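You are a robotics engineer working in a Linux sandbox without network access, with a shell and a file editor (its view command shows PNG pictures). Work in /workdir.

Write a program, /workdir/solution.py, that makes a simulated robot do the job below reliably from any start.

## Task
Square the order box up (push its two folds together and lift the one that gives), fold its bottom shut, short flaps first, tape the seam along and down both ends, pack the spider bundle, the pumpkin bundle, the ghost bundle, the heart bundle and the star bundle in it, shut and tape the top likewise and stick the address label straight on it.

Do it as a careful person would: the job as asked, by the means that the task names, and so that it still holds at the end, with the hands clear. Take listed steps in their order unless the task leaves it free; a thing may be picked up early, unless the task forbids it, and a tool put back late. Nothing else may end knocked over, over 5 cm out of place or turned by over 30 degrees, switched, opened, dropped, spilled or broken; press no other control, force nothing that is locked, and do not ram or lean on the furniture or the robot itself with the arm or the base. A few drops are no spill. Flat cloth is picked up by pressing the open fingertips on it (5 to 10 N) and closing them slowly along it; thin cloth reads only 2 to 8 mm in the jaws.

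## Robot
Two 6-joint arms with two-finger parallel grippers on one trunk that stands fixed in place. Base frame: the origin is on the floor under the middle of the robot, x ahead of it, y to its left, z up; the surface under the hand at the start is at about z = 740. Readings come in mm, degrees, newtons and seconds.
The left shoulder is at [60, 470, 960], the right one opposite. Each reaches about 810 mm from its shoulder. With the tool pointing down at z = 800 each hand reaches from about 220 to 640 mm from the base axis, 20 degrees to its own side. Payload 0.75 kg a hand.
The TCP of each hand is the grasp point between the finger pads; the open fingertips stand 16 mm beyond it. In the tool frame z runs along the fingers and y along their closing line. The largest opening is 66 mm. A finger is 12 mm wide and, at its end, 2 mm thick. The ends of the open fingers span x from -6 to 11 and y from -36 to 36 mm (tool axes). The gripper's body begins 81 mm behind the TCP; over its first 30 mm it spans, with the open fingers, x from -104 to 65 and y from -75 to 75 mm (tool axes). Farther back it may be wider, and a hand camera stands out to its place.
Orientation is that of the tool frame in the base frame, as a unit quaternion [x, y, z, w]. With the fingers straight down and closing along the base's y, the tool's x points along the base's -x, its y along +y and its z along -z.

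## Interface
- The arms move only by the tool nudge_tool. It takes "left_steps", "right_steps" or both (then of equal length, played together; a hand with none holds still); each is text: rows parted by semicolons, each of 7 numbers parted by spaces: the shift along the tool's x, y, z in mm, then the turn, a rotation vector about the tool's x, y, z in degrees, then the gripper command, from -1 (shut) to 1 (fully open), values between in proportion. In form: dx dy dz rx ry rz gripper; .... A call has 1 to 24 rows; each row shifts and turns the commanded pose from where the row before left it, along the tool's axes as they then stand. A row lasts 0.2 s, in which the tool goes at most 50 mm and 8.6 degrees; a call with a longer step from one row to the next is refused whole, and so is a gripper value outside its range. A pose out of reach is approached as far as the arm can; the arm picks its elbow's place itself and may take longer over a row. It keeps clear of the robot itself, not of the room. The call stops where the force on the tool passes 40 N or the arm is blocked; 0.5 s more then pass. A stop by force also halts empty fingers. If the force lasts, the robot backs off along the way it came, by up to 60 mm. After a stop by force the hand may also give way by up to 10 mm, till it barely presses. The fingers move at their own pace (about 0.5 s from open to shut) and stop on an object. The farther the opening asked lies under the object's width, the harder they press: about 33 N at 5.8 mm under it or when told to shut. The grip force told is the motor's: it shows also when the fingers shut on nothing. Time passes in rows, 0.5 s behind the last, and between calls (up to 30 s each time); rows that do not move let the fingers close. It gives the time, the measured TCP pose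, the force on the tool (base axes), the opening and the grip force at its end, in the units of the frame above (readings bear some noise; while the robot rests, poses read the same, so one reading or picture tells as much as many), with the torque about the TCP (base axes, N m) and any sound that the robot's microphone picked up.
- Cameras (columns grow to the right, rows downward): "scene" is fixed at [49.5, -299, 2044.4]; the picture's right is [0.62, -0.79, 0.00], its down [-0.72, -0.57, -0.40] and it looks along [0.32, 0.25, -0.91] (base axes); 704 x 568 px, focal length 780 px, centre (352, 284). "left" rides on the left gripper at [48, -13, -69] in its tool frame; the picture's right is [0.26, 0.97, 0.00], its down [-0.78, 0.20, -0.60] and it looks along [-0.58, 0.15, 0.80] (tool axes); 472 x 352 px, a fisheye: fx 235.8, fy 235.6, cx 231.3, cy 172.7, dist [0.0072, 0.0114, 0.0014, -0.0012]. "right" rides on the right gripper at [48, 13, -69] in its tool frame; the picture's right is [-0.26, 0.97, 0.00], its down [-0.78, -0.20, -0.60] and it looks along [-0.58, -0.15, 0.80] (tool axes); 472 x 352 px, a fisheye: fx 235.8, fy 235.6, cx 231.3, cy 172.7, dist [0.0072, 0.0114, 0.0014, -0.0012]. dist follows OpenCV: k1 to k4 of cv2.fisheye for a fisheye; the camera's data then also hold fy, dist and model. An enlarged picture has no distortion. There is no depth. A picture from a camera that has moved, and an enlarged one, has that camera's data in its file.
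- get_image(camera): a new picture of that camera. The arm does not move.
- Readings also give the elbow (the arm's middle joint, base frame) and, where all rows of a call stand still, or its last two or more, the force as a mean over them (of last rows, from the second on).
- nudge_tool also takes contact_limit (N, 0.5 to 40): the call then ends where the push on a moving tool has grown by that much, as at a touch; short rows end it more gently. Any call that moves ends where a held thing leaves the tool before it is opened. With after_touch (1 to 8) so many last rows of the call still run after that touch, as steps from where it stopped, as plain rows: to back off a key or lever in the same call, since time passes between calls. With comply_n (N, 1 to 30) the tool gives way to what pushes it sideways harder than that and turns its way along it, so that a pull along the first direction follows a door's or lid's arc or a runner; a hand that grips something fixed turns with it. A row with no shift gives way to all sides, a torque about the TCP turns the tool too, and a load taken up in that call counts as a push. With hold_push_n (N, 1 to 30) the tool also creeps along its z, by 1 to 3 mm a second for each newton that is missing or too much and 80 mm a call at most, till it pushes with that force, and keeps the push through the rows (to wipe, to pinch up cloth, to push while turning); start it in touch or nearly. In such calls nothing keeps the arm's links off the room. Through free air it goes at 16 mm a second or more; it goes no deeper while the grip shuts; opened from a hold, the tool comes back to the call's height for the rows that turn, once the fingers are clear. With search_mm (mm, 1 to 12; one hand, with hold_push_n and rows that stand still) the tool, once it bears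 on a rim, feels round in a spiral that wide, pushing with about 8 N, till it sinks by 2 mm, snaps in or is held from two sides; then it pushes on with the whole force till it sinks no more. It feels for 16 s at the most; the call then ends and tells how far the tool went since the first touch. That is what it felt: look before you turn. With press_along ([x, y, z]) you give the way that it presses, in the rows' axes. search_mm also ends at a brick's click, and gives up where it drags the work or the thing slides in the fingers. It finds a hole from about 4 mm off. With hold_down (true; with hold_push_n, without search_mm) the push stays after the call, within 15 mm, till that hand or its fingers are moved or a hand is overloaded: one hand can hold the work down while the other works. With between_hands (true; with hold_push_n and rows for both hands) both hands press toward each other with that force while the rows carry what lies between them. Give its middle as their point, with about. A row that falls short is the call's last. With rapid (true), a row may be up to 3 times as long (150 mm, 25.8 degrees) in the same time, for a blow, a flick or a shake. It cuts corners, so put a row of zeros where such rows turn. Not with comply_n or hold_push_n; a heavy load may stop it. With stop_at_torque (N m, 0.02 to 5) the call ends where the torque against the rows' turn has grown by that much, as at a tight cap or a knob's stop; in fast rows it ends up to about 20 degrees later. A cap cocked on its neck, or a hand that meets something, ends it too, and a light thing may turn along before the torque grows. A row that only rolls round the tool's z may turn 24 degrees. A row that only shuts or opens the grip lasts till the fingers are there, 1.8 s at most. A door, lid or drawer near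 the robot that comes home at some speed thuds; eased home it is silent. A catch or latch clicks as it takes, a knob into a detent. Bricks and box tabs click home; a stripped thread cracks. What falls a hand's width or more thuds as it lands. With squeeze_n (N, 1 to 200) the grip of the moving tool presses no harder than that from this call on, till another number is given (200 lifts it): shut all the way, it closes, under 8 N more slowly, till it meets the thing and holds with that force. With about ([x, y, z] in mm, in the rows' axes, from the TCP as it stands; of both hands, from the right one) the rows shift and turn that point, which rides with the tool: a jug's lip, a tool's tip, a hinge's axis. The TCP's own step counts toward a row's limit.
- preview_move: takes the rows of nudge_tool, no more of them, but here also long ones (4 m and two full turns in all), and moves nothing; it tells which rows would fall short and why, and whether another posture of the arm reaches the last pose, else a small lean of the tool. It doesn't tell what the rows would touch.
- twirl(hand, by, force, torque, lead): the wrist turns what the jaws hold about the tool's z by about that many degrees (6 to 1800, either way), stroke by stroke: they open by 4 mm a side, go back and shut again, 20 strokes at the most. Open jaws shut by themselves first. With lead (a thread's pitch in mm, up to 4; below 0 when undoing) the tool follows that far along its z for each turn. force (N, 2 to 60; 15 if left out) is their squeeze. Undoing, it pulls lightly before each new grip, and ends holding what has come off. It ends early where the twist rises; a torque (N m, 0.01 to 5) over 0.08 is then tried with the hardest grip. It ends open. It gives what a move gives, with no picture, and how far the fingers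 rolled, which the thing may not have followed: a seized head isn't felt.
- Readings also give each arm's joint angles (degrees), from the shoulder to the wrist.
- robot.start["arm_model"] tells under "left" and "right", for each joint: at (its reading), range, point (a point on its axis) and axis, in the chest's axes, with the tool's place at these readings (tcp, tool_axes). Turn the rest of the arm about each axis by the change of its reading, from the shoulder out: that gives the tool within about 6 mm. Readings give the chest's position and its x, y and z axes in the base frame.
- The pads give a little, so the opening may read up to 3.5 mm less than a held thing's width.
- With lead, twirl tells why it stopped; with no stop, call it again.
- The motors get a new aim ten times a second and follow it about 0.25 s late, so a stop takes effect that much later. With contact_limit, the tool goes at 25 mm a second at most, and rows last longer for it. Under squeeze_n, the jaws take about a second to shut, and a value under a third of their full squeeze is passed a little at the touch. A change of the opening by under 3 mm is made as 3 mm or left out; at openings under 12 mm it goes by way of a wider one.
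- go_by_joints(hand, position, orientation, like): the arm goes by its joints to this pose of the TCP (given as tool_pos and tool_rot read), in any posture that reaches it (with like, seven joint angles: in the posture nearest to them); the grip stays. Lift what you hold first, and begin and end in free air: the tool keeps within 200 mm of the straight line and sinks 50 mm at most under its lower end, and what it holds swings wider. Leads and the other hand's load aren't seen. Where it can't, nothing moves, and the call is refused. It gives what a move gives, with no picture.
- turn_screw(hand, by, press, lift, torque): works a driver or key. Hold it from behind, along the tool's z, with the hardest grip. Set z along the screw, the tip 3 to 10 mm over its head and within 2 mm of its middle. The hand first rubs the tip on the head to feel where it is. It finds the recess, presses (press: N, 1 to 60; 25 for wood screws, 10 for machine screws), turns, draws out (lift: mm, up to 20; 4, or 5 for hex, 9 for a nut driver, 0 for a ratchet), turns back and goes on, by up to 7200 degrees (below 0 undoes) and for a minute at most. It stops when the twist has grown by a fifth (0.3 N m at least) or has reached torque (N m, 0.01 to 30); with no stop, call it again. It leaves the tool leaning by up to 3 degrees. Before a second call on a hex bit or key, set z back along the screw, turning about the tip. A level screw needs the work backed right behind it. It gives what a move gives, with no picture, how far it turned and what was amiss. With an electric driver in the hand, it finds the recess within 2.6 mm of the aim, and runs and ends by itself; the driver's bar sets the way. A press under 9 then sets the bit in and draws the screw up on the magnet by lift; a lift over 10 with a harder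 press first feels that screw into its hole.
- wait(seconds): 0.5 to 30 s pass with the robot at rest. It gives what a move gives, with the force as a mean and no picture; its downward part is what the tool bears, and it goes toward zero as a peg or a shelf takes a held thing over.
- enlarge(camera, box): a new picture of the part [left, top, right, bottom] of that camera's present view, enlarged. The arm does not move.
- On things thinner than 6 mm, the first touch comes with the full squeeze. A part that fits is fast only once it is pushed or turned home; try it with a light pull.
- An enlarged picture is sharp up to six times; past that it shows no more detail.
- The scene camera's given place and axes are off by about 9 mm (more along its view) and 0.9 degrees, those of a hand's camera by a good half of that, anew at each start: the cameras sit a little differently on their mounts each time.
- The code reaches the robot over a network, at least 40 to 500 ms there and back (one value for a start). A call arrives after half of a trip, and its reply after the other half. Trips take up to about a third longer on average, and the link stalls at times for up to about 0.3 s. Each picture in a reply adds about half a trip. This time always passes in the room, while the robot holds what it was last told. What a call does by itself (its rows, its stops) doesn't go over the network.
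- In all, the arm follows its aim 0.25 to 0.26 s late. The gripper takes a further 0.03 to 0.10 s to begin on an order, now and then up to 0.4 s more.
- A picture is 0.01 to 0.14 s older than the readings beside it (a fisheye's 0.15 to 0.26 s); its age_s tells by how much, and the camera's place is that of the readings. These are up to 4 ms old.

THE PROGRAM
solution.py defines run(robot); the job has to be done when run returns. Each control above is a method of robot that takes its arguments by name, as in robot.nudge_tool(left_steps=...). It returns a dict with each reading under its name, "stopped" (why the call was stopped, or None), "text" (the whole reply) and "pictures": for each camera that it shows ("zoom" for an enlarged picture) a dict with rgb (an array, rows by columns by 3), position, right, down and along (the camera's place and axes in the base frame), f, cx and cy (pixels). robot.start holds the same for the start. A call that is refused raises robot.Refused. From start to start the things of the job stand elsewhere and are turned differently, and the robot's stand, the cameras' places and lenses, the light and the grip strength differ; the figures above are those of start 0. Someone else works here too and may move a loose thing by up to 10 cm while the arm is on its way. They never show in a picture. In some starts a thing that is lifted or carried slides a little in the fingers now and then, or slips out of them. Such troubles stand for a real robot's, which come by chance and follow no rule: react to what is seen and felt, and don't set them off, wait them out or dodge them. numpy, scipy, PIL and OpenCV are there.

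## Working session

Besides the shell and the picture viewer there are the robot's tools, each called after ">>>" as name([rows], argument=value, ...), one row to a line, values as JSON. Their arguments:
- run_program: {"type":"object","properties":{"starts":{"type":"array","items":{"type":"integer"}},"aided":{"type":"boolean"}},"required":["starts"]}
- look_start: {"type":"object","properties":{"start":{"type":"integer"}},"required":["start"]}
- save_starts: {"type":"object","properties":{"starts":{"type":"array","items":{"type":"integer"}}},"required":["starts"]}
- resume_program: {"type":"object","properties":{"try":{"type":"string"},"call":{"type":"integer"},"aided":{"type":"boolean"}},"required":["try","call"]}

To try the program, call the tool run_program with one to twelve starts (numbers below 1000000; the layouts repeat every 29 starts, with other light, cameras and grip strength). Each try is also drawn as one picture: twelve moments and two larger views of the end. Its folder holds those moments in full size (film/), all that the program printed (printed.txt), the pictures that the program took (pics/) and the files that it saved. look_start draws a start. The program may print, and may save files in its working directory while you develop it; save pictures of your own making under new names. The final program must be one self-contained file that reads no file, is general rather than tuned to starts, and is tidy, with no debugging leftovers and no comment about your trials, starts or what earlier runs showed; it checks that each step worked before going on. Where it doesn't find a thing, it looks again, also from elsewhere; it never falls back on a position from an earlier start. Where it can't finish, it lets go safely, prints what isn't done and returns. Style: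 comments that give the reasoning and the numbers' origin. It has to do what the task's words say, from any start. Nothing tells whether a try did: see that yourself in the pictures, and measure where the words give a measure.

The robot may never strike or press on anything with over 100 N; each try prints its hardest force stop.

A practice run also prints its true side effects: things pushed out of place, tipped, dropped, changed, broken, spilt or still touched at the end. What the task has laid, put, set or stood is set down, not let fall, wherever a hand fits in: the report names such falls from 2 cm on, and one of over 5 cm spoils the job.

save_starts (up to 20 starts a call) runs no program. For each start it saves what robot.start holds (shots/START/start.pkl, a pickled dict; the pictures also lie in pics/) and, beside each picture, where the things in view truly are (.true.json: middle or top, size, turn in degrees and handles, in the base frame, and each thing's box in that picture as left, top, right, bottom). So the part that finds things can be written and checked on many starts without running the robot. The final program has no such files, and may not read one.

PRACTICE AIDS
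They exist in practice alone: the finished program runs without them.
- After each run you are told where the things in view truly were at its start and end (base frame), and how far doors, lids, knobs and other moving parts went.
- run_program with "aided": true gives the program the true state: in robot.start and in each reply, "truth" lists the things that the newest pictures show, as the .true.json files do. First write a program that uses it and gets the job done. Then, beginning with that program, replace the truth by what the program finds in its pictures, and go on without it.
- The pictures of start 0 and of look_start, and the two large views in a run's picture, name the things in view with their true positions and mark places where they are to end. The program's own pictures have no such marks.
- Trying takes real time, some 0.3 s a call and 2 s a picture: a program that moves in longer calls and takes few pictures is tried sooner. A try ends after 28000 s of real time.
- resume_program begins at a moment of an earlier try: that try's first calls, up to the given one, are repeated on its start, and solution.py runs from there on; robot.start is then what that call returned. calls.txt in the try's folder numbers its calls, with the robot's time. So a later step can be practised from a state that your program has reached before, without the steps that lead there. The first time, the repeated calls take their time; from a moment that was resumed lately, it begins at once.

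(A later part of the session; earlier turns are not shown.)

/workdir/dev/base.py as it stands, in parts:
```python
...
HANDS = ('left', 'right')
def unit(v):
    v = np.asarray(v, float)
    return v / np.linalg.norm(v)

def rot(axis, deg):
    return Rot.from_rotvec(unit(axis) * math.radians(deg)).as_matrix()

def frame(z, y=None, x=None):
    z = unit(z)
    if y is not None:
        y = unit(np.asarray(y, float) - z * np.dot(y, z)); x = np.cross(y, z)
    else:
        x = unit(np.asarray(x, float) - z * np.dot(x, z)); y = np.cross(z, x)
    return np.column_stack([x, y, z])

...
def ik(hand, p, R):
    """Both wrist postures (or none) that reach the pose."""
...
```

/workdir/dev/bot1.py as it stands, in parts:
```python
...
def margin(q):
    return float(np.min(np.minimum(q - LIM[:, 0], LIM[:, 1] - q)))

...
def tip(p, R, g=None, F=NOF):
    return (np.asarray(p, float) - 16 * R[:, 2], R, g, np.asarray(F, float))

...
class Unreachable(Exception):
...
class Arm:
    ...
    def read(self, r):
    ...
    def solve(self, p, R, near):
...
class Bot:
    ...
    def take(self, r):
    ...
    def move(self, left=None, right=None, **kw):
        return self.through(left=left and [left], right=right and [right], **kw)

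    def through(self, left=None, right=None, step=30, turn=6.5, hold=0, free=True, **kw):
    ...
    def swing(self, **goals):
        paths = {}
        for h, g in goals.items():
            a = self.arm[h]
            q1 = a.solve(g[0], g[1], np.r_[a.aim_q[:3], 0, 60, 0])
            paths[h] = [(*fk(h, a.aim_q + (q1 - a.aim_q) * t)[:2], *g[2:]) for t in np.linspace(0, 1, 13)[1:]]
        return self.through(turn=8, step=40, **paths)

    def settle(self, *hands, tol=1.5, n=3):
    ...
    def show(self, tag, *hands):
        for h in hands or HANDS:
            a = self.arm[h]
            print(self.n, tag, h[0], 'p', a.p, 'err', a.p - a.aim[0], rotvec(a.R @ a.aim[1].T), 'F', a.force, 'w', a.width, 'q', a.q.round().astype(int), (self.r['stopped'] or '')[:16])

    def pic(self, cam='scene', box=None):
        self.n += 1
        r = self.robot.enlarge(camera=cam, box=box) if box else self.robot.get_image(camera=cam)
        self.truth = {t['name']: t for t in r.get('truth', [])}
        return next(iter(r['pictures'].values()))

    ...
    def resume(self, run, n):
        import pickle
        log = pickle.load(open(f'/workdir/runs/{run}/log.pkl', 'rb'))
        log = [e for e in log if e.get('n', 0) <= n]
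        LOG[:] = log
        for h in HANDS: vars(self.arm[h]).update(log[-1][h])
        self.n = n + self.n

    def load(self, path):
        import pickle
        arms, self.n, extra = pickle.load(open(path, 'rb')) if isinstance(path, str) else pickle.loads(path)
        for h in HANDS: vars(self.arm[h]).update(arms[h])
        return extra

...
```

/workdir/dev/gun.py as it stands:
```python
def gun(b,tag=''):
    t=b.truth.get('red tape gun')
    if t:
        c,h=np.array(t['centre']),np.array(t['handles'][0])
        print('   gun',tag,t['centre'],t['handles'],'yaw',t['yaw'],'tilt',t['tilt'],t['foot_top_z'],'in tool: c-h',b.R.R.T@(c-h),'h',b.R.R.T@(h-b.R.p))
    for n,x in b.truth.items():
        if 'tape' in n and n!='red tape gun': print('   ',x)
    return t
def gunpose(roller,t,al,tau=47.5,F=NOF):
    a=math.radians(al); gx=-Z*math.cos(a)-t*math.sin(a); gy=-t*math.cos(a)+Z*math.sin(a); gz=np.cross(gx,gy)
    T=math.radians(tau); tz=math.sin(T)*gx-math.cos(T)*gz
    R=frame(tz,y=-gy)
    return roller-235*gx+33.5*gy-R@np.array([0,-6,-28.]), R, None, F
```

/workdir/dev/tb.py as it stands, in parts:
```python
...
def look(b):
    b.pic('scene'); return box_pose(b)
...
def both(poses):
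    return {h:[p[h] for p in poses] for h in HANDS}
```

```bash
cd /workdir
cat > dev/t7.py <<'EOF'
def main(robot):
    b=Bot(robot); b.resume('028_start2',123)
    c,R=look(b)
    P={h:np.array(b.truth['order box %s bottom flap'%h]['pivot'],float) for h in HANDS}
    u=unit(P['right']-P['left']); e=np.cross(Z,u)
    f={'left':(P['left'],u),'right':(P['right'],-u)}
    def pose(a,lift=0,r=40,tilt=10,roll=15,F=4):
        out={}
        for h,(p,n) in f.items():
            A=math.radians(a); d=n*math.sin(A)+Z*math.cos(A); m=-n*math.cos(A)+Z*math.sin(A)
            z=unit(n*math.tan(math.radians(tilt))+e*math.tan(math.radians(roll))-Z)
            out[h]=tip(p+r*d+(4+lift)*m+25*e,frame(z,x=-e),-1,F=-m*F*(lift==0))
        return out
    def down(a1,**k): b.through(**both([pose(a,**k) for a in range(80,a1+1,10)]),step=8,free=False)
    def up(a1,**k): b.through(**both([pose(a,lift=1,**k) for a in range(a1,50,-10)]),step=10,free=False); look(b)
    b.move(**pose(70,10)); b.settle(*HANDS)
    down(130); b.show('130'); look(b)
    b.take(robot.wait(seconds=30)); b.take(robot.wait(seconds=30)); look(b); up(130)
    for i in range(3):
        down(130); b.through(**both([pose(a,lift=1) for a in range(130,70,-10)]),step=10,free=False)
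    down(130); look(b); up(130)
    b.move(**pose(70,10,tilt=0,r=45))
    b.through(**both([pose(a,tilt=0,r=35) for a in range(80,161,10)]),step=8,free=False); b.show('160'); look(b); up(160,tilt=0,r=35)
EOF
cat dev/base.py dev/bot1.py dev/gun.py dev/tb.py dev/t7.py > solution.py
```

```text
(no output)
```

>>> resume_program(try="028_start2", call=123, aided=true)

```text
start 2: the program crashed; ended at 277 s after 20 calls; force stops 0; side effects: none; picture: runs/030_start2/film.png
truly, at the start (base frame, mm): order box middle [449.0, -92.0, 742.0], turned -102.0 degrees; spider bundle middle [346.0, 327.0, 769.0], turned 8.0 degrees; order box inside top [410.0, -84.0, 818.0], turned -102.0 degrees; pumpkin bundle middle [311.0, 230.0, 769.0], turned 8.0 degrees; ghost bundle middle [404.0, 242.0, 769.0], turned 8.0 degrees; heart bundle middle [323.0, 136.0, 769.0], turned 8.0 degrees; star bundle middle [417.0, 148.0, 769.0], turned 8.0 degrees; address label middle [649.0, -312.0, 815.0], turned -86.0 degrees; order picking board middle [358.0, 233.0, 747.0], turned 8.0 degrees; order box front bottom flap middle [367.0, -75.0, 742.0], turned to 0.0 degrees (shut 90.0, open 0.0); order box left bottom flap middle [377.0, -42.0, 748.0], turned to 0.0 degrees (shut 90.0, open 0.0); order box back bottom flap middle [336.0, -222.0, 751.0], turned to 0.0 degrees (shut 90.0, open 0.0); order box left wall middle [456.0, -58.0, 748.0], turned to 2.0 degrees (shut 90.0, open 0.0); dust cap middle [535.0, 360.0, 760.0], turned -90.0 degrees; order box back wall middle [418.0, -239.0, 751.0], turned to 178.0 degrees (shut 90.0, open 0.0); spacer ring middle [535.0, 430.0, 764.0], turned -90.0 degrees
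truly, at the end (base frame, mm): order box middle [327.0, -165.0, 861.0], turned -43.0 degrees; spider bundle middle [346.0, 327.0, 769.0], turned 8.0 degrees; order box inside top [379.0, -109.0, 901.0], turned -43.0 degrees; pumpkin bundle middle [311.0, 230.0, 769.0], turned 8.0 degrees; ghost bundle middle [404.0, 242.0, 769.0], turned 8.0 degrees; heart bundle middle [323.0, 136.0, 769.0], turned 8.0 degrees; star bundle middle [417.0, 148.0, 769.0], turned 8.0 degrees; address label middle [649.0, -312.0, 815.0], turned -86.0 degrees; order box left bottom flap middle [327.0, -62.0, 907.0], turned to 84.3 degrees (shut 90.0, open 0.0); order box right bottom flap middle [437.0, -161.0, 907.0], turned to 84.7 degrees (shut 90.0, open 0.0); order box left wall middle [300.0, -35.0, 861.0], turned to 87.4 degrees (shut 90.0, open 0.0); order box right wall middle [463.0, -188.0, 861.0], turned to 87.4 degrees (shut 90.0, open 0.0); order box back bottom flap middle [439.0, -56.0, 945.0], turned to -3.7 degrees (shut 90.0, open 0.0); order box front bottom flap middle [326.0, -166.0, 945.0], turned to -1.3 degrees (shut 90.0, open 0.0); order box back wall middle [437.0, -58.0, 861.0], turned to 92.6 degrees (shut 90.0, open 0.0); order box left top flap middle [301.0, -35.0, 782.0], turned to -0.0 degrees (shut 90.0, open 0.0)
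truly, parts that move: order box front bottom flap turns from 90 (shut) to 0 (open) degrees: 0 at the start, -1.4 to 0 on the way, -1.3 at the end; order box left bottom flap turns from 90 (shut) to 0 (open) degrees: 0 at the start, 0 to 141.2 on the way, 84.3 at the end; order box back bottom flap turns from 90 (shut) to 0 (open) degrees: 0 at the start, -3.9 to 0 on the way, -3.7 at the end; order box left wall turns from 90 (shut) to 0 (open) degrees: 2 at the start, 2 to 87.6 on the way, 87.4 at the end; order box back wall turns from 90 (shut) to 0 (open) degrees: 178 at the start, 92.4 to 178 on the way, 92.6 at the end; order box right bottom flap turns from 90 (shut) to 0 (open) degrees: 77.3 at the start, 77.3 to 139.9 on the way, 84.7 at the end; order box right wall turns from 90 (shut) to 0 (open) degrees: 87.4 at the start, 87.2 to 87.6 on the way, 87.4 at the end; order box right top flap turns from 90 (shut) to 0 (open) degrees: -0 at the start, -0 to -0 on the way, -0 at the end
    box c [ 377.9 -110.4  860.9] yaw -43.9 w [   0.6   -0.3 -100. ] res 3.6 bb=-4 b=93 fb=-1 lb=80 l=87 rb=77 rt=-0 r=87
127 130 l p [329.8 -35.9 888.3] err [-2.8  3.7 -7.3] [1.3 0.5 0.6] F [ 5.  -9.8  2.8] w 0.0 q [ 68  50  46 -18  83 118] 
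127 130 r p [ 450.3 -152.5  894.8] err [-0.8 -1.6 -0.8] [-0.6  0.2  0.1] F [-1.1  1.4  5.4] w 0.0 q [ 34  26  87  15  56 -19] 
    box c [ 377.8 -110.1  861.3] yaw -43.8 w [  -0.     0.2 -100. ] res 3.8 bb=-4 b=93 lb=139 lt=0 l=87 rb=132 rt=-0 r=87
    box c [ 377.2 -110.3  861.3] yaw -44.0 w [   0.1    0.3 -100. ] res 3.8 bb=-4 b=93 lb=132 lt=0 l=87 rb=140 rt=-0 r=87
    box c [ 380.8 -111.9  860.9] yaw -43.8 w [  -0.6    0.4 -100. ] res 3.7 bb=-4 b=93 fb=-1 lb=83 lt=0 l=87 rb=85 r=87
    box c [ 381.6 -111.7  861.3] yaw -43.7 w [   0.1    0.3 -100. ] res 3.8 bb=-4 b=93 lb=141 lt=0 l=87 rb=131 rt=-0 r=87
    box c [ 381.5 -111.6  860.9] yaw -43.9 w [  -0.7    0.3 -100. ] res 3.7 bb=-4 b=93 fb=-1 lb=84 lt=-0 l=87 rb=85 r=87
Traceback (most recent call last):
  File "solution.py", line 294, in run
    main(robot)
    ~~~~^^^^^^^
  File "solution.py", line 363, in main
    b.move(**pose(70,10,tilt=0,r=45))
    ~~~~~~^^^^^^^^^^^^^^^^^^^^^^^^^^^
  File "solution.py", line 157, in move
    return self.through(left=left and [left], right=right and [right], **kw)
           ~~~~~~~~~~~~^^^^^^^^^^^^^^^^^^^^^^^^^^^^^^^^^^^^^^^^^^^^^^^^^^^^^
  File "solution.py", line 175, in through
    r = self.play(paths, **kw)
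  File "solution.py", line 189, in play
    q1 = a.solve(p, R, q)
  File "solution.py", line 131, in solve
    raise Unreachable(f'{self.name} hand cannot reach {np.round(p)}')
<run_path>.Unreachable: left hand cannot reach [335. -42. 945.]
```

```bash
cd /workdir
cat > dev/t8.py <<'EOF'
def tilted(t,a,s=Z,r=0):
    return unit(t*math.tan(math.radians(a))+s*math.tan(math.radians(r))-Z)
def top(b):
    c,R=look(b); u=unit(R[:,0]*[1,1,0]); c=c+42.5*Z
    return c,u,np.cross(Z,u)
def main(robot):
    b=Bot(robot); b.resume('028_start2',123)
    c,u,e=top(b)
    RH=frame(tilted(u,25,-e,14),x=e)
    hold=lambda dz,du=0: tip(c+(21+du)*u-22*e+(dz-18)*Z,RH,1)
    def steep(a,tau,F=0,lift=0,s=-1,uu=90,over=35):
        A=math.radians(a); T=math.radians(tau)
        edge=c+uu*u+s*e*(76.75-75*math.sin(A))+(3.5+75*math.cos(A)+lift)*Z
        z=e*math.sin(T)-Z*math.cos(T); R=frame(z,x=-u); low=-e*math.cos(T)-Z*math.sin(T)
        return tip(edge+over*z-(2+over*0.44)*low,R,-1,F=-F*Z)
    b.swing(left=hold(90)); b.swing(right=steep(0,80,lift=50)); b.settle(*HANDS)
    b.move(left=hold(0),step=8,free=False); b.show('hold','left'); look(b); b.pic('left')
    b.move(right=steep(0,80,lift=10)); b.show('pre','right'); b.pic('right')
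    b.move(right=steep(3,80,F=10),free=False,step=5); b.show('load','right'); look(b)
    b.through(right=[steep(a,80,F=10) for a in (10,20,30)],free=False,step=5); b.show('30','right'); look(b)
    b.through(right=[steep(a,75,F=6) for a in (35,42)],free=False,step=5); b.show('42','right'); look(b)
    b.move(left=hold(40),step=8,free=False); b.move(left=hold(120,-80)); look(b)
    b.through(right=[steep(a,t,F=5,over=o) for a,t,o in ((55,68,30),(70,58,22),(80,50,15),(90,45,8))],free=False,step=6); b.show('90','right'); look(b)
    b.through(right=[steep(a,45,lift=l,over=8) for a,l in ((70,5),(45,10),(45,60))],free=False,step=10); c,u,e=top(b)
    b.move(right=steep(0,45,s=1,lift=15,uu=0,over=25)); b.show('pre far','right'); b.pic('right')
    b.move(right=steep(3,45,s=1,F=10,uu=0,over=25),free=False,step=5); look(b)
    b.through(right=[steep(a,45,s=1,F=8,uu=0,over=25) for a in (10,20,30,40,50)],free=False,step=5); b.show('50','right'); look(b)
    b.through(right=[steep(a,t,s=1,F=8,uu=0,over=25) for a,t in ((60,42),(75,38),(90,35))],free=False,step=5); b.show('90','right'); look(b)
    b.move(right=steep(70,35,s=1,lift=70,uu=0),free=False,step=10); look(b)
EOF
cat dev/base.py dev/bot1.py dev/gun.py dev/tb.py dev/t8.py > solution.py
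cat > dev/dry.py <<'EOF'
"""dry run of a resumed dev program: perfect arms, fixed truth taken from a given run's printed state"""
import sys,pickle,numpy as np,runpy
from scipy.spatial.transform import Rotation as Rot
src=open('/workdir/solution.py').read()
G={}; exec(compile(src,'solution.py','exec'),G)
c0=np.array(eval(sys.argv[1]),float); yaw=float(sys.argv[2])
u=G['heading'](yaw); R0=np.column_stack([u,[0,0,-1.],np.cross(u,[0,0,-1.])])
G['look']=lambda b:(c0,R0)
Bot=G['Bot']
def take(self,r):
    self.n+=1; self.r=r
    for a in self.arm.values():
        a.p,a.R=a.aim; a.q=a.aim_q.copy()
        w=G['fk'](a.name,a.q)[3]
        if w[0]<225 and w[2]<895 and abs(w[1])<340: print('   wrist near body',a.name,w)
    return r
Bot.take=take; Bot.pic=lambda *a,**k:None
class Rb:
    start=pickle.load(open('/workdir/shots/2/start.pkl','rb'))
    def __getattr__(self,n): return lambda **k:{'stopped':None,'text':''}
G['main'](Rb())
EOF
python3 dev/dry.py 377.9,-110.4,860.9 -43.9 | cut -c1-40,95-200
```

```text
Traceback (most recent call last):
  File "/workdir/dev/dry.py", line 21, in <module>
    G['main'](Rb())
    ~~~~~~~~~^^^^^^
  File "solution.py", line 357, in main
    b.swing(left=hold(90)); b.swing(right=steep(0,80,lift=50)); b.settle(*HANDS)
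    ~~~~~~~^^^^^^^^^^^^^^^
  File "solution.py", line 232, in swing
    q1 = a.solve(g[0], g[1], np.r_[a.aim_q[:3], 0, 60, 0])
  File "solution.py", line 131, in solve
    raise Unreachable(f'{self.name} hand cannot reach {np.round(p)}')
Unreachable: left hand cannot reach [ 375. -134.  990.]
```

```bash
cd /workdir; cat dev/top.py dev/vis.py | head -40; python3 - <<'EOF'
import json,glob,numpy as np
for s in range(29):
    T={}
    for f in glob.glob(f'shots/{s}/pics/*.true.json'):
        for t in json.load(open(f))['things']: T[t['name']]=t
    bd=T.get('order picking board'); g=T.get('red tape gun'); l=T.get('address label'); bx=T.get('order box inside')
    f=lambda t,k='centre': '(%4d,%4d,%4d)'%(t[k][0],t[k][1],t['yaw']) if t else '-'
    print(s,'board',f(bd),'box',f(bx,'top'),'gun',f(g),'label',f(l))
EOF
```

```text
import sys; sys.path.insert(0,'dev')
from vis import *
ims=[]
for s in map(int,sys.argv[1:]):
    c=load(f'shots/{s}/pics/000_scene.png')
    im=rect(c,[850,500,740],[0,-1,0],[-1,0,0],1250,750,0.42,0)
    for x in range(200,900,100):
        for y in range(-700,501,100): cv2.circle(im,(int((500-y)*.42),int((850-x)*.42)),3 if (x,y)==(400,-100) else 1,(255,0,0) if (x,y)==(400,-100) else (0,0,255),-1)
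    cv2.putText(im,str(s),(5,20),0,0.7,(255,255,0),2)
    ims.append(im)
while len(ims)%4: ims.append(ims[0]*0)
Image.fromarray(np.vstack([np.hstack(ims[i:i+4]) for i in range(0,len(ims),4)])).save('v/a.png')
import json, numpy as np, cv2
from PIL import Image
def load(path):
    c=json.load(open(path.replace('.png','.json'))); c={k:(np.array(v) if isinstance(v,list) else v) for k,v in c.items()}
    c['rgb']=np.array(Image.open(path).convert('RGB')); return c
def project(c,P):
    d=np.asarray(P,float)-c['position']; x,y,z=d@c['right'],d@c['down'],d@c['along']
    if c.get('model')=='fisheye':
        r=np.hypot(x,y)+1e-9; t=np.arctan2(r,z); k=c['dist']; td=t*(1+k[0]*t**2+k[1]*t**4+k[2]*t**6+k[3]*t**8)
        return np.stack([c['cx']+c['f']*td*x/r,c['cy']+c['fy']*td*y/r],-1)
    return np.stack([c['cx']+c['f']*x/z,c['cy']+c.get('fy',c['f'])*y/z],-1)
def rect(c,o,a,b,w,h,s=3,grid=10):
    i,j=np.meshgrid(np.arange(int(w*s))/s,np.arange(int(h*s))/s)
    P=np.asarray(o,float)+i[...,None]*np.asarray(a)+j[...,None]*np.asarray(b)
    uv=project(c,P).astype(np.float32)
    im=cv2.remap(c['rgb'],uv[...,0],uv[...,1],cv2.INTER_CUBIC)
    im=(255*(im/255.)**0.7).astype(np.uint8)
    if grid:
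        for x in range(0,w,grid):
            for y in range(0,h,grid): cv2.circle(im,(int(x*s),int(y*s)),2 if x%50==0 and y%50==0 else 0,(0,255,255),-1)
    return im
0 board ( 468, 226, -96) box ( 418, -32, -78) gun - label ( 652,-268, -90)
1 board ( 562, 211,  92) box ( 453, -16, -96) gun - label ( 665,-248,-103)
2 board ( 358, 233,   8) box ( 410, -84,-102) gun - label ( 649,-312, -86)
3 board ( 455, 187, -95) box ( 410,-107,-107) gun - label ( 624,-300, -93)
4 board ( 445, 195, -90) box ( 435, -77,-110) gun - label ( 647,-310, -60)
5 board ( 394, 204, -92) box ( 359, -38,-117) gun - label ( 570,-317, -56)
6 board ( 455, 190, -89) box ( 400, -48,-107) gun - label ( 608,-302, -87)
7 board ( 510,  63, -98) box ( 433,-171,-111) gun - label ( 623,-391, -89)
8 board ( 439,  93, -91) box ( 415,-198,-120) gun - label ( 639,-380, -88)
9 board ( 347, 152,-179) box ( 535,-129,-159) gun - label ( 632,-390, -90)
10 board ( 412, 163,  90) box ( 381, -80,-101) gun - label ( 601,-364, -91)
11 board ( 395, 295, -90) box ( 377,   3, -90) gun - label ( 571,-184, -96)
12 board ( 442, 179, 104) box ( 440,-109, -96) gun - label ( 610,-295, -96)
13 board ( 512, 238, -91) box ( 457,  -1, -89) gun - label ( 655,-239,-103)
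14 board ( 497, 188, -89) box ( 443, -61, -95) gun - label ( 665,-283, -90)
15 board ( 451, 254, -94) box ( 453,  -6,-110) gun - label ( 639,-268, -87)
16 board - box ( 406, -88, -82) gun - label ( 629,-278, -91)
17 board ( 372, 209, 171) box ( 404,-107, -88) gun - label ( 628,-270, -93)
18 board ( 408, 211, -90) box ( 402, -81,-109) gun - label ( 590,-318, -88)
19 board ( 450, 241, -97) box ( 424,  -8, -91) gun - label ( 654,-234,-113)
20 board ( 436,  98, -91) box ( 375,-172,-113) gun - label ( 579,-416, -68)
21 board ( 437, 207, -88) box ( 441, -64, -70) gun - label ( 652,-331, -89)
22 board ( 413, 264,  95) box ( 476,  29,-118) gun - label ( 614,-194,-109)
23 board ( 357, 259,   6) box ( 423, -57,-121) gun - label ( 612,-294, -96)
24 board ( 418, 155, -87) box ( 352,-107,-109) gun - label ( 590,-340, -78)
25 board ( 386, 296, -90) box ( 352,  62,-114) gun - label ( 569,-200,-100)
26 board ( 478, 131, 105) box ( 394,-137, -97) gun - label ( 629,-368, -77)
27 board ( 464, 244, -88) box ( 437,  -8, -87) gun - label ( 703,-240,-104)
28 board ( 456, 258, -90) box ( 418,  -2, -89) gun - label ( 619,-249, -96)
```

```bash
cd /workdir; python3 dev/top.py 7 8 9 20 24 26 10 3
```

```text
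(no output)
```

View /workdir/v/a.png

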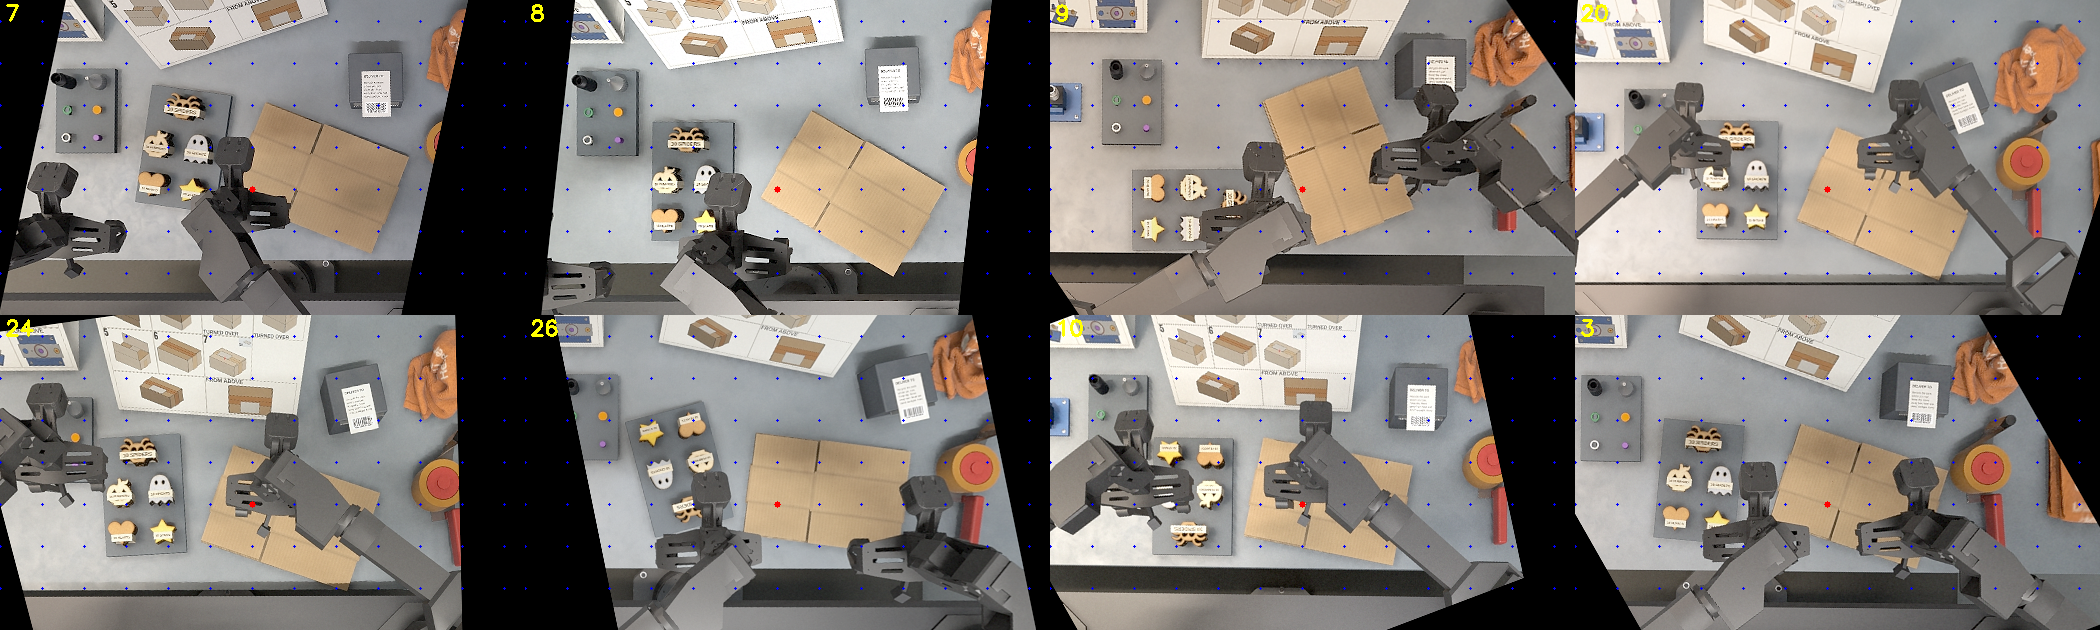

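```bash
cd /workdir; cat > dev/t8.py <<'EOF'
def tilted(t,a,s=Z,r=0):
    return unit(t*math.tan(math.radians(a))+s*math.tan(math.radians(r))-Z)
def top(b):
    c,R=look(b); u=unit(R[:,0]*[1,1,0]); c=c+42.5*Z
    return c,u,np.cross(Z,u)
def main(robot):
    b=Bot(robot); b.resume('028_start2',123)
    c,u,e=top(b)
    RH=frame(-Z,x=-e)
    hold=lambda dz,g,dn=3: tip(c+dn*e+dz*Z,RH,g)
    def steep(s,a,tau,F=0,lift=0,uu=-92,over=22,yaw=28):
        A=math.radians(a); T=math.radians(tau); t=rot(Z,yaw)@(-s*e)
        edge=c+uu*u+s*e*(76.75-75*math.sin(A))+(3.5+75*math.cos(A)+lift)*Z
        z=t*math.sin(T)-Z*math.cos(T); R=frame(z,x=np.cross(Z,t)); low=-t*math.cos(T)-Z*math.sin(T)
        return tip(edge+over*z-(2+over*0.44)*low,R,-1,F=-F*Z)
    b.move(left=(b.L.p-60*u+30*Z,b.L.aim[1]),right=(b.R.p+50*Z,b.R.aim[1]))
    b.swing(left=steep(1,0,80,lift=60)); b.swing(right=hold(70,0)); b.settle(*HANDS)
    b.move(right=hold(-3,0),step=10); b.pic('right')
    b.move(right=hold(-3,1),hold=3,free=False); look(b)
    b.move(right=hold(-17,1),step=5,free=False); b.show('hold','right'); look(b); b.pic('right')
    b.move(left=steep(1,0,80,lift=10)); b.show('pre','left'); b.pic('left')
    b.move(left=steep(1,3,80,F=10),free=False,step=5); b.show('load','left'); look(b)
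    b.through(left=[steep(1,a,80,F=10) for a in (10,20,30)],free=False,step=5); b.show('30','left'); look(b)
    b.through(left=[steep(1,a,75,F=6) for a in (35,42)],free=False,step=5); b.show('42','left'); look(b)
    b.move(right=hold(-10,0),hold=2,free=False); b.move(right=hold(100,0,-10),step=15); look(b)
    kw=dict(uu=0,yaw=0)
    b.move(right=tip(c-150*e+130*Z,RH,-1)); b.swing(right=steep(-1,0,80,lift=30,**kw))
    b.move(right=steep(-1,0,80,lift=10,**kw)); b.pic('right')
    b.move(right=steep(-1,3,80,F=10,**kw),free=False,step=5); look(b)
    b.through(right=[steep(-1,a,80,F=10,**kw) for a in (10,20,30)],free=False,step=5); b.show('30','right'); look(b)
    path=((50,70,20),(65,62,16),(80,52,10),(90,45,0))
    b.through(left=[steep(1,a,t,F=5,over=o) for a,t,o in path],right=[steep(-1,a,t,F=5,over=o,**kw) for a,t,o in path],free=False,step=6); b.show('90'); look(b)
    b.move(**{h:(b.arm[h].aim[0]+70*Z,b.arm[h].aim[1]) for h in HANDS},step=10,free=False); look(b)
EOF
cat dev/base.py dev/bot1.py dev/gun.py dev/tb.py dev/t8.py > solution.py; python3 dev/dry.py 377.9,-110.4,860.9 -43.9 | cut -c1-40,95-200
```

```text
130 hold r p [ 380.  -108.2  902.4] err 9 79  0 72  2] 
131 pre l p [ 362.7    1.1 1002.4] err [29  93 -87 -66 -30] 
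132 load l p [359.9  -1.8 992.3] err [0.  93 -86 -66 -32] 
133 30 l p [336.7 -26.  982.3] err [0. 094 -83 -62 -34] 
134 42 l p [327.6 -35.9 972.4] err [0. 093 -87 -58 -30] 
141 30 r p [ 356.2 -133.   982.3] err [02 141   7 -43  86] 
142 90 l p [315.5 -35.8 919.6] err [0. 0   85 -129  -47    5] 
142 90 r p [ 369.8 -118.8  919.6] err [07 122 156  -6 -64] 
```

```bash
cd /workdir; sed -i 's/kw=dict(uu=0,yaw=0)/kw=dict(uu=30,yaw=25)/' dev/t8.py; cat dev/base.py dev/bot1.py dev/gun.py dev/tb.py dev/t8.py > solution.py; python3 dev/dry.py 377.9,-110.4,860.9 -43.9 | sed 's/err.*q/q/'
```

```text
130 hold r p [ 380.  -108.2  902.4] q [49 29 79  0 72  2] 
131 pre l p [ 362.7    1.1 1002.4] q [ 38  29  93 -87 -66 -30] 
132 load l p [359.9  -1.8 992.3] q [ 39  30  93 -86 -66 -32] 
133 30 l p [336.7 -26.  982.3] q [ 43  31  94 -83 -62 -34] 
134 42 l p [327.6 -35.9 972.4] q [ 45  30  93 -87 -58 -30] 
141 30 r p [ 374.9 -152.   982.3] q [ 28   7 134 124  54 -58] 
142 90 l p [315.5 -35.8 919.6] q [  52   30   85 -129  -47    5] 
142 90 r p [ 395.1 -141.8  919.6] q [ 34  10 118  63  29   1] 
```

>>> resume_program(try="028_start2", call=123, aided=true)

```text
start 2: the program ran to its end; ended at 245 s after 38 calls; force stops 1, the hardest at 44 N; side effects: none; picture: runs/031_start2/film.png
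truly, at the start (base frame, mm): order box middle [449.0, -92.0, 742.0], turned -102.0 degrees; spider bundle middle [346.0, 327.0, 769.0], turned 8.0 degrees; order box inside top [410.0, -84.0, 818.0], turned -102.0 degrees; pumpkin bundle middle [311.0, 230.0, 769.0], turned 8.0 degrees; ghost bundle middle [404.0, 242.0, 769.0], turned 8.0 degrees; heart bundle middle [323.0, 136.0, 769.0], turned 8.0 degrees; star bundle middle [417.0, 148.0, 769.0], turned 8.0 degrees; address label middle [649.0, -312.0, 815.0], turned -86.0 degrees; order picking board middle [358.0, 233.0, 747.0], turned 8.0 degrees; order box front bottom flap middle [367.0, -75.0, 742.0], turned to 0.0 degrees (shut 90.0, open 0.0); order box left bottom flap middle [377.0, -42.0, 748.0], turned to 0.0 degrees (shut 90.0, open 0.0); order box back bottom flap middle [336.0, -222.0, 751.0], turned to 0.0 degrees (shut 90.0, open 0.0); order box left wall middle [456.0, -58.0, 748.0], turned to 2.0 degrees (shut 90.0, open 0.0); dust cap middle [535.0, 360.0, 760.0], turned -90.0 degrees; order box back wall middle [418.0, -239.0, 751.0], turned to 178.0 degrees (shut 90.0, open 0.0); spacer ring middle [535.0, 430.0, 764.0], turned -90.0 degrees
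truly, at the end (base frame, mm): order box middle [379.0, -113.0, 861.0], turned -59.0 degrees; spider bundle middle [346.0, 327.0, 769.0], turned 8.0 degrees; order box inside top [445.0, -74.0, 901.0], turned -59.0 degrees; pumpkin bundle middle [311.0, 230.0, 769.0], turned 8.0 degrees; ghost bundle middle [404.0, 242.0, 769.0], turned 8.0 degrees; heart bundle middle [323.0, 136.0, 769.0], turned 8.0 degrees; star bundle middle [417.0, 148.0, 769.0], turned 8.0 degrees; address label middle [649.0, -312.0, 815.0], turned -86.0 degrees; order box left bottom flap middle [408.0, -14.0, 910.0], turned to 80.0 degrees (shut 90.0, open 0.0); order box back bottom flap middle [516.0, -39.0, 945.0], turned to -3.3 degrees (shut 90.0, open 0.0); order box front bottom flap middle [380.0, -113.0, 945.0], turned to 2.4 degrees (shut 90.0, open 0.0); order box left wall middle [390.0, 19.0, 861.0], turned to 87.7 degrees (shut 90.0, open 0.0); order box back wall middle [514.0, -40.0, 861.0], turned to 92.3 degrees (shut 90.0, open 0.0); order box right bottom flap middle [486.0, -141.0, 912.0], turned to 77.2 degrees (shut 90.0, open 0.0); order box left top flap middle [390.0, 19.0, 781.0], turned to 0.0 degrees (shut 90.0, open 0.0); order box back top flap middle [510.0, -43.0, 778.0], turned to 6.4 degrees (shut 90.0, open 0.0)
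truly, parts that move: order box front bottom flap turns from 90 (shut) to 0 (open) degrees: 0 at the start, -1.4 to 14.9 on the way, 2.4 at the end; order box left bottom flap turns from 90 (shut) to 0 (open) degrees: 0 at the start, 0 to 112.1 on the way, 80 at the end; order box back bottom flap turns from 90 (shut) to 0 (open) degrees: 0 at the start, -3.9 to 1.4 on the way, -3.3 at the end; order box left wall turns from 90 (shut) to 0 (open) degrees: 2 at the start, 2 to 89.5 on the way, 87.7 at the end; order box back wall turns from 90 (shut) to 0 (open) degrees: 178 at the start, 90.5 to 178 on the way, 92.3 at the end; order box right bottom flap turns from 90 (shut) to 0 (open) degrees: 77.3 at the start, 77.2 to 98.6 on the way, 77.2 at the end; order box right wall turns from 90 (shut) to 0 (open) degrees: 87.4 at the start, 87.4 to 89.5 on the way, 87.7 at the end; order box right top flap turns from 90 (shut) to 0 (open) degrees: -0 at the start, -0 to -0 on the way, -0 at the end
w -42.8 w [   0.2   -0.  -100. ] res 2.8 bb=-4 bt=1 b=92 fb=-1 lb=79 l=88 rb=77 r=88
136 hold r p [ 380.9 -107.2  909.5] err [0.9 1.1 7.1] [ 0.7 -0.5 -0.5] F [-0.1  1.6  7.3] w 55.6 q [48 28 79  0 72  3] 
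    box c [ 382.  -112.4  860.6] yaw -42.7 w [   0.1   -0.1 -100. ] res 2.7 bb=-4 bt=2 b=92 fb=-1 lb=88 l=88 rb=86 r=88
139 pre l p [350.3   4.2 986.9] err [-12.4   3.2 -15.5] [-6.9 19.2 12.1] F [1.3 0.  2.1] w 0.0 q [ 41  28 106 -63 -66 -33] 
141 load l p [348.7  10.8 950.6] err [-11.3  12.6 -41.7] [-3.2 20.4 12.9] F [ 0.9 -1.   1. ] w 0.0 q [ 40  31 108 -64 -65 -34] 
    box c [ 382.5 -113.4  860.5] yaw -42.8 w [   0.2   -0.  -100. ] res 2.8 bb=-4 bt=2 b=92 fb=-1 lb=90 l=88 rb=89 r=88
143 30 l p [336.4 -21.8 950.9] err [ -0.3   4.2 -31.4] [-3.1 20.5 13.2] F [-4.1  8.7  3.1] w 0.0 q [ 45  32 105 -60 -61 -34] 
    box c [ 384.7 -116.1  860.5] yaw -43.0 w [   0.2   -0.1 -100. ] res 2.7 bb=1 bt=1 b=92 fb=-1 lb=91 l=88 rb=90 r=88
145 42 l p [334.5 -36.5 952.6] err [  6.8  -0.6 -19.8] [-4.1 20.3 13.3] F [-3.1  3.6  3.7] w 0.0 q [ 46  32 101 -65 -57 -29] 
    box c [ 384.5 -118.3  874. ] yaw -42.7 w [ -9.4   9.  -99.1] res 3.1 bb=-2 bt=0 b=92 fb=-1 lb=112 l=88 rb=99 r=88
    box c [ 382.3 -117.3  860.9] yaw -44.6 w [  -0.6    0.3 -100. ] res 3.6 bb=-2 b=92 fb=-1 lb=80 lt=0 l=88 rb=77 r=88
    box c [ 382.3 -117.3  860.9] yaw -44.6 w [  -0.6    0.3 -100. ] res 3.6 bb=-2 b=92 fb=1 lb=80 lt=0 l=88 rb=77 r=88
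156 30 r p [ 375.4 -154.2  986.5] err [ 0.5 -2.2  4.2] [-0.6 -1.5 -0.5] F [-7.5 -4.7 20.8] w 0.0 q [ 28   6 135 124  53 -59] 
    box c [ 394.4 -105.1  859.9] yaw -45.7 w [  -0.5    0.5 -100. ] res 3.7 bb=-2 b=90 fb=15 lb=81 lt=0 l=90 rb=77 r=90
   STOP stopped in row 10 (right hand): the force on the tool passed its limit at 44 N (the readings are from after the stop); the commanded pose is now the measured one
   STOP stopped in row 10 (right hand): the force on the tool passed its limit at 44 N (the readings are from after the stop); the commanded pose is now the measured one
158 90 l p [351.4 -37.1 934.5] err [0. 0. 0.] [0. 0. 0.] F [ 2.5 -1.3  1.3] w 0.0 q [ 45  32  95 -84 -49 -13] stopped in row 1
158 90 r p [ 401.8 -136.9  986.9] err [0. 0. 0.] [0. 0. 0.] F [ 0.  -0.4  4.5] w 0.0 q [ 30   6 124 107  38 -40] stopped in row 1
    box c [415.2 -93.1 860.7] yaw -43.6 w [  -0.7   -0.  -100. ] res 3.3 bb=0 b=91 fb=10 lb=81 lt=0 l=89 rb=77 r=89
    box c [446.3 -77.  860.9] yaw -60.4 w [  -0.5    0.3 -100. ] res 3.5 bb=-3 bt=6 b=92 fb=2 lb=80 lt=0 l=88 rb=77
```

```bash
cd /workdir; head -12 runs/031_start2/printed.txt | cut -c1-260; python3 - <<'EOF'
import pickle,numpy as np
np.set_printoptions(precision=0,suppress=True,linewidth=200)
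for e in pickle.load(open('runs/031_start2/log.pkl','rb')):
    if 124<e['n']<134:
        a=e['left']; print(e['n'],a['p'],a['aim'][0],a['q'],a['aim_q'],a['sag']*10)
EOF
```

```text
    box c [ 377.9 -110.4  860.9] yaw -43.9 w [   0.6   -0.3 -100. ] res 3.6 bb=-4 b=93 fb=-1 lb=80 l=87 rb=77 rt=-0 r=87
   !! left hand out of reach, approached as far as the arm can: row 20 (row 20: the arm can't take that pose from this posture; short by 4.0 mm and 3.0 degrees)
    box c [ 380.5 -113.4  860.5] yaw -42.8 w [   0.2   -0.  -100. ] res 2.8 bb=-4 bt=1 b=92 fb=-1 lb=79 l=88 rb=77 r=88
136 hold r p [ 380.9 -107.2  909.5] err [0.9 1.1 7.1] [ 0.7 -0.5 -0.5] F [-0.1  1.6  7.3] w 55.6 q [48 28 79  0 72  3] 
    box c [ 382.  -112.4  860.6] yaw -42.7 w [   0.1   -0.1 -100. ] res 2.7 bb=-4 bt=2 b=92 fb=-1 lb=88 l=88 rb=86 r=88
139 pre l p [350.3   4.2 986.9] err [-12.4   3.2 -15.5] [-6.9 19.2 12.1] F [1.3 0.  2.1] w 0.0 q [ 41  28 106 -63 -66 -33] 
141 load l p [348.7  10.8 950.6] err [-11.3  12.6 -41.7] [-3.2 20.4 12.9] F [ 0.9 -1.   1. ] w 0.0 q [ 40  31 108 -64 -65 -34] 
    box c [ 382.5 -113.4  860.5] yaw -42.8 w [   0.2   -0.  -100. ] res 2.8 bb=-4 bt=2 b=92 fb=-1 lb=90 l=88 rb=89 r=88
143 30 l p [336.4 -21.8 950.9] err [ -0.3   4.2 -31.4] [-3.1 20.5 13.2] F [-4.1  8.7  3.1] w 0.0 q [ 45  32 105 -60 -61 -34] 
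    box c [ 384.7 -116.1  860.5] yaw -43.0 w [   0.2   -0.1 -100. ] res 2.7 bb=1 bt=1 b=92 fb=-1 lb=91 l=88 rb=90 r=88
145 42 l p [334.5 -36.5 952.6] err [  6.8  -0.6 -19.8] [-4.1 20.3 13.3] F [-3.1  3.6  3.7] w 0.0 q [ 46  32 101 -65 -57 -29] 
    box c [ 384.5 -118.3  874. ] yaw -42.7 w [ -9.4   9.  -99.1] res 3.1 bb=-2 bt=0 b=92 fb=-1 lb=112 l=88 rb=99 r=88Traceback (most recent call last):
  File "<stdin>", line 4, in <module>
KeyError: 'n'
```

```bash
cd /workdir
python3 - <<'EOF'
s=open('dev/bot1.py').read()
s=s.replace("""            q1 = a.solve(g[0], g[1], np.r_[a.aim_q[:3], 0, 60, 0])
""","""            sols = [q for q in ik(h, g[0], g[1]) if margin(q) > 3]
            if not sols: raise Unreachable(f'{h} {g[0]}')
            q1 = sols[0]
            if q1[4] * a.aim_q[4] < 0: print('   FLIP', h, a.aim_q, q1)
""")
open('dev/bot1.py','w').write(s)
EOF
cat dev/base.py dev/bot1.py dev/gun.py dev/tb.py dev/t8.py > solution.py; python3 dev/dry.py 377.9,-110.4,860.9 -43.9 | sed 's/err.*q/q/'
```

```text
129 hold r p [ 380.  -108.2  902.4] q [49 29 79  0 72  2] 
130 pre l p [ 362.7    1.1 1002.4] q [ 38  29  93  93  66 150] 
131 load l p [359.9  -1.8 992.3] q [ 39  30  93  94  66 148] 
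132 30 l p [336.7 -26.  982.3] q [ 43  31  94  97  62 146] 
133 42 l p [327.6 -35.9 972.4] q [ 45  30  93  93  58 150] 
140 30 r p [ 374.9 -152.   982.3] q [ 28   7 134 124  54 -58] Traceback (most recent call last):
  File "/workdir/dev/dry.py", line 21, in <module>
    G['main'](Rb())
    ~~~~~~~~~^^^^^^
  File "solution.py", line 376, in main
    b.through(left=[steep(1,a,t,F=5,over=o) for a,t,o in path],right=[steep(-1,a,t,F=5,over=o,**kw) for a,t,o in path],free=False,step=6); b.show('90'); look(b)
    ~~~~~~~~~^^^^^^^^^^^^^^^^^^^^^^^^^^^^^^^^^^^^^^^^^^^^^^^^^^^^^^^^^^^^^^^^^^^^^^^^^^^^^^^^^^^^^^^^^^^^^^^^^^^^^^^^^^^^^^^^^^^^^^^^^^^^
  File "solution.py", line 175, in through
    r = self.play(paths, **kw)
  File "solution.py", line 189, in play
    q1 = a.solve(p, R, q)
  File "solution.py", line 134, in solve
    raise Unreachable(f'{self.name} joint limit at {np.round(p)} {q.round()}')
Unreachable: left joint limit at [314. -44. 929.] [ 51.  30.  87.  62.  47. 176.]
```

```bash
cd /workdir; python3 - <<'EOF'
s=open('dev/t8.py').read()
s=s.replace("left=[steep(1,a,t,F=5,over=o) for a,t,o in path]","left=[steep(1,a,t,F=5,over=o,yaw=28-(a-42)*0.7) for a,t,o in path]")
open('dev/t8.py','w').write(s)
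EOF
cat dev/base.py dev/bot1.py dev/gun.py dev/tb.py dev/t8.py > solution.py; python3 dev/dry.py 377.9,-110.4,860.9 -43.9 | sed 's/err.*q/q/' | tail -3
```

```text
140 30 r p [ 374.9 -152.   982.3] q [ 28   7 134 124  54 -58] 
141 90 l p [320.4 -38.9 919.6] q [ 49  48  54  45  83 172] 
141 90 r p [ 395.1 -141.8  919.6] q [ 34  10 118  63  29   1] Traceback (most recent call last):
  File "/workdir/dev/dry.py", line 21, in <module>
    G['main'](Rb())
    ~~~~~~~~~^^^^^^
  File "solution.py", line 377, in main
    b.move(**{h:(b.arm[h].aim[0]+70*Z,b.arm[h].aim[1]) for h in HANDS},step=10,free=False); look(b)
    ~~~~~~^^^^^^^^^^^^^^^^^^^^^^^^^^^^^^^^^^^^^^^^^^^^^^^^^^^^^^^^^^^^^^^^^^^^^^^^^^^^^^^^
  File "solution.py", line 157, in move
    return self.through(left=left and [left], right=right and [right], **kw)
           ~~~~~~~~~~~~^^^^^^^^^^^^^^^^^^^^^^^^^^^^^^^^^^^^^^^^^^^^^^^^^^^^^
  File "solution.py", line 175, in through
    r = self.play(paths, **kw)
  File "solution.py", line 189, in play
    q1 = a.solve(p, R, q)
  File "solution.py", line 134, in solve
    raise Unreachable(f'{self.name} joint limit at {np.round(p)} {q.round()}')
Unreachable: left joint limit at [320. -39. 940.] [ 49.  47.  51.  45.  85. 174.]
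```

```bash
cd /workdir; python3 - <<'EOF'
s=open('dev/t8.py').read()
s=s.replace("    b.move(**{h:(b.arm[h].aim[0]+70*Z,b.arm[h].aim[1]) for h in HANDS},step=10,free=False); look(b)","    b.move(left=steep(1,70,60,lift=50,over=0,yaw=15),right=(b.R.aim[0]+70*Z,b.R.aim[1]),step=10,free=False); look(b)")
open('dev/t8.py','w').write(s)
EOF
cat dev/base.py dev/bot1.py dev/gun.py dev/tb.py dev/t8.py > solution.py; python3 dev/dry.py 377.9,-110.4,860.9 -43.9 | sed 's/err.*q/q/' | tail -1
```

```text
141 90 r p [ 395.1 -141.8  919.6] q [ 34  10 118  63  29   1] 
```

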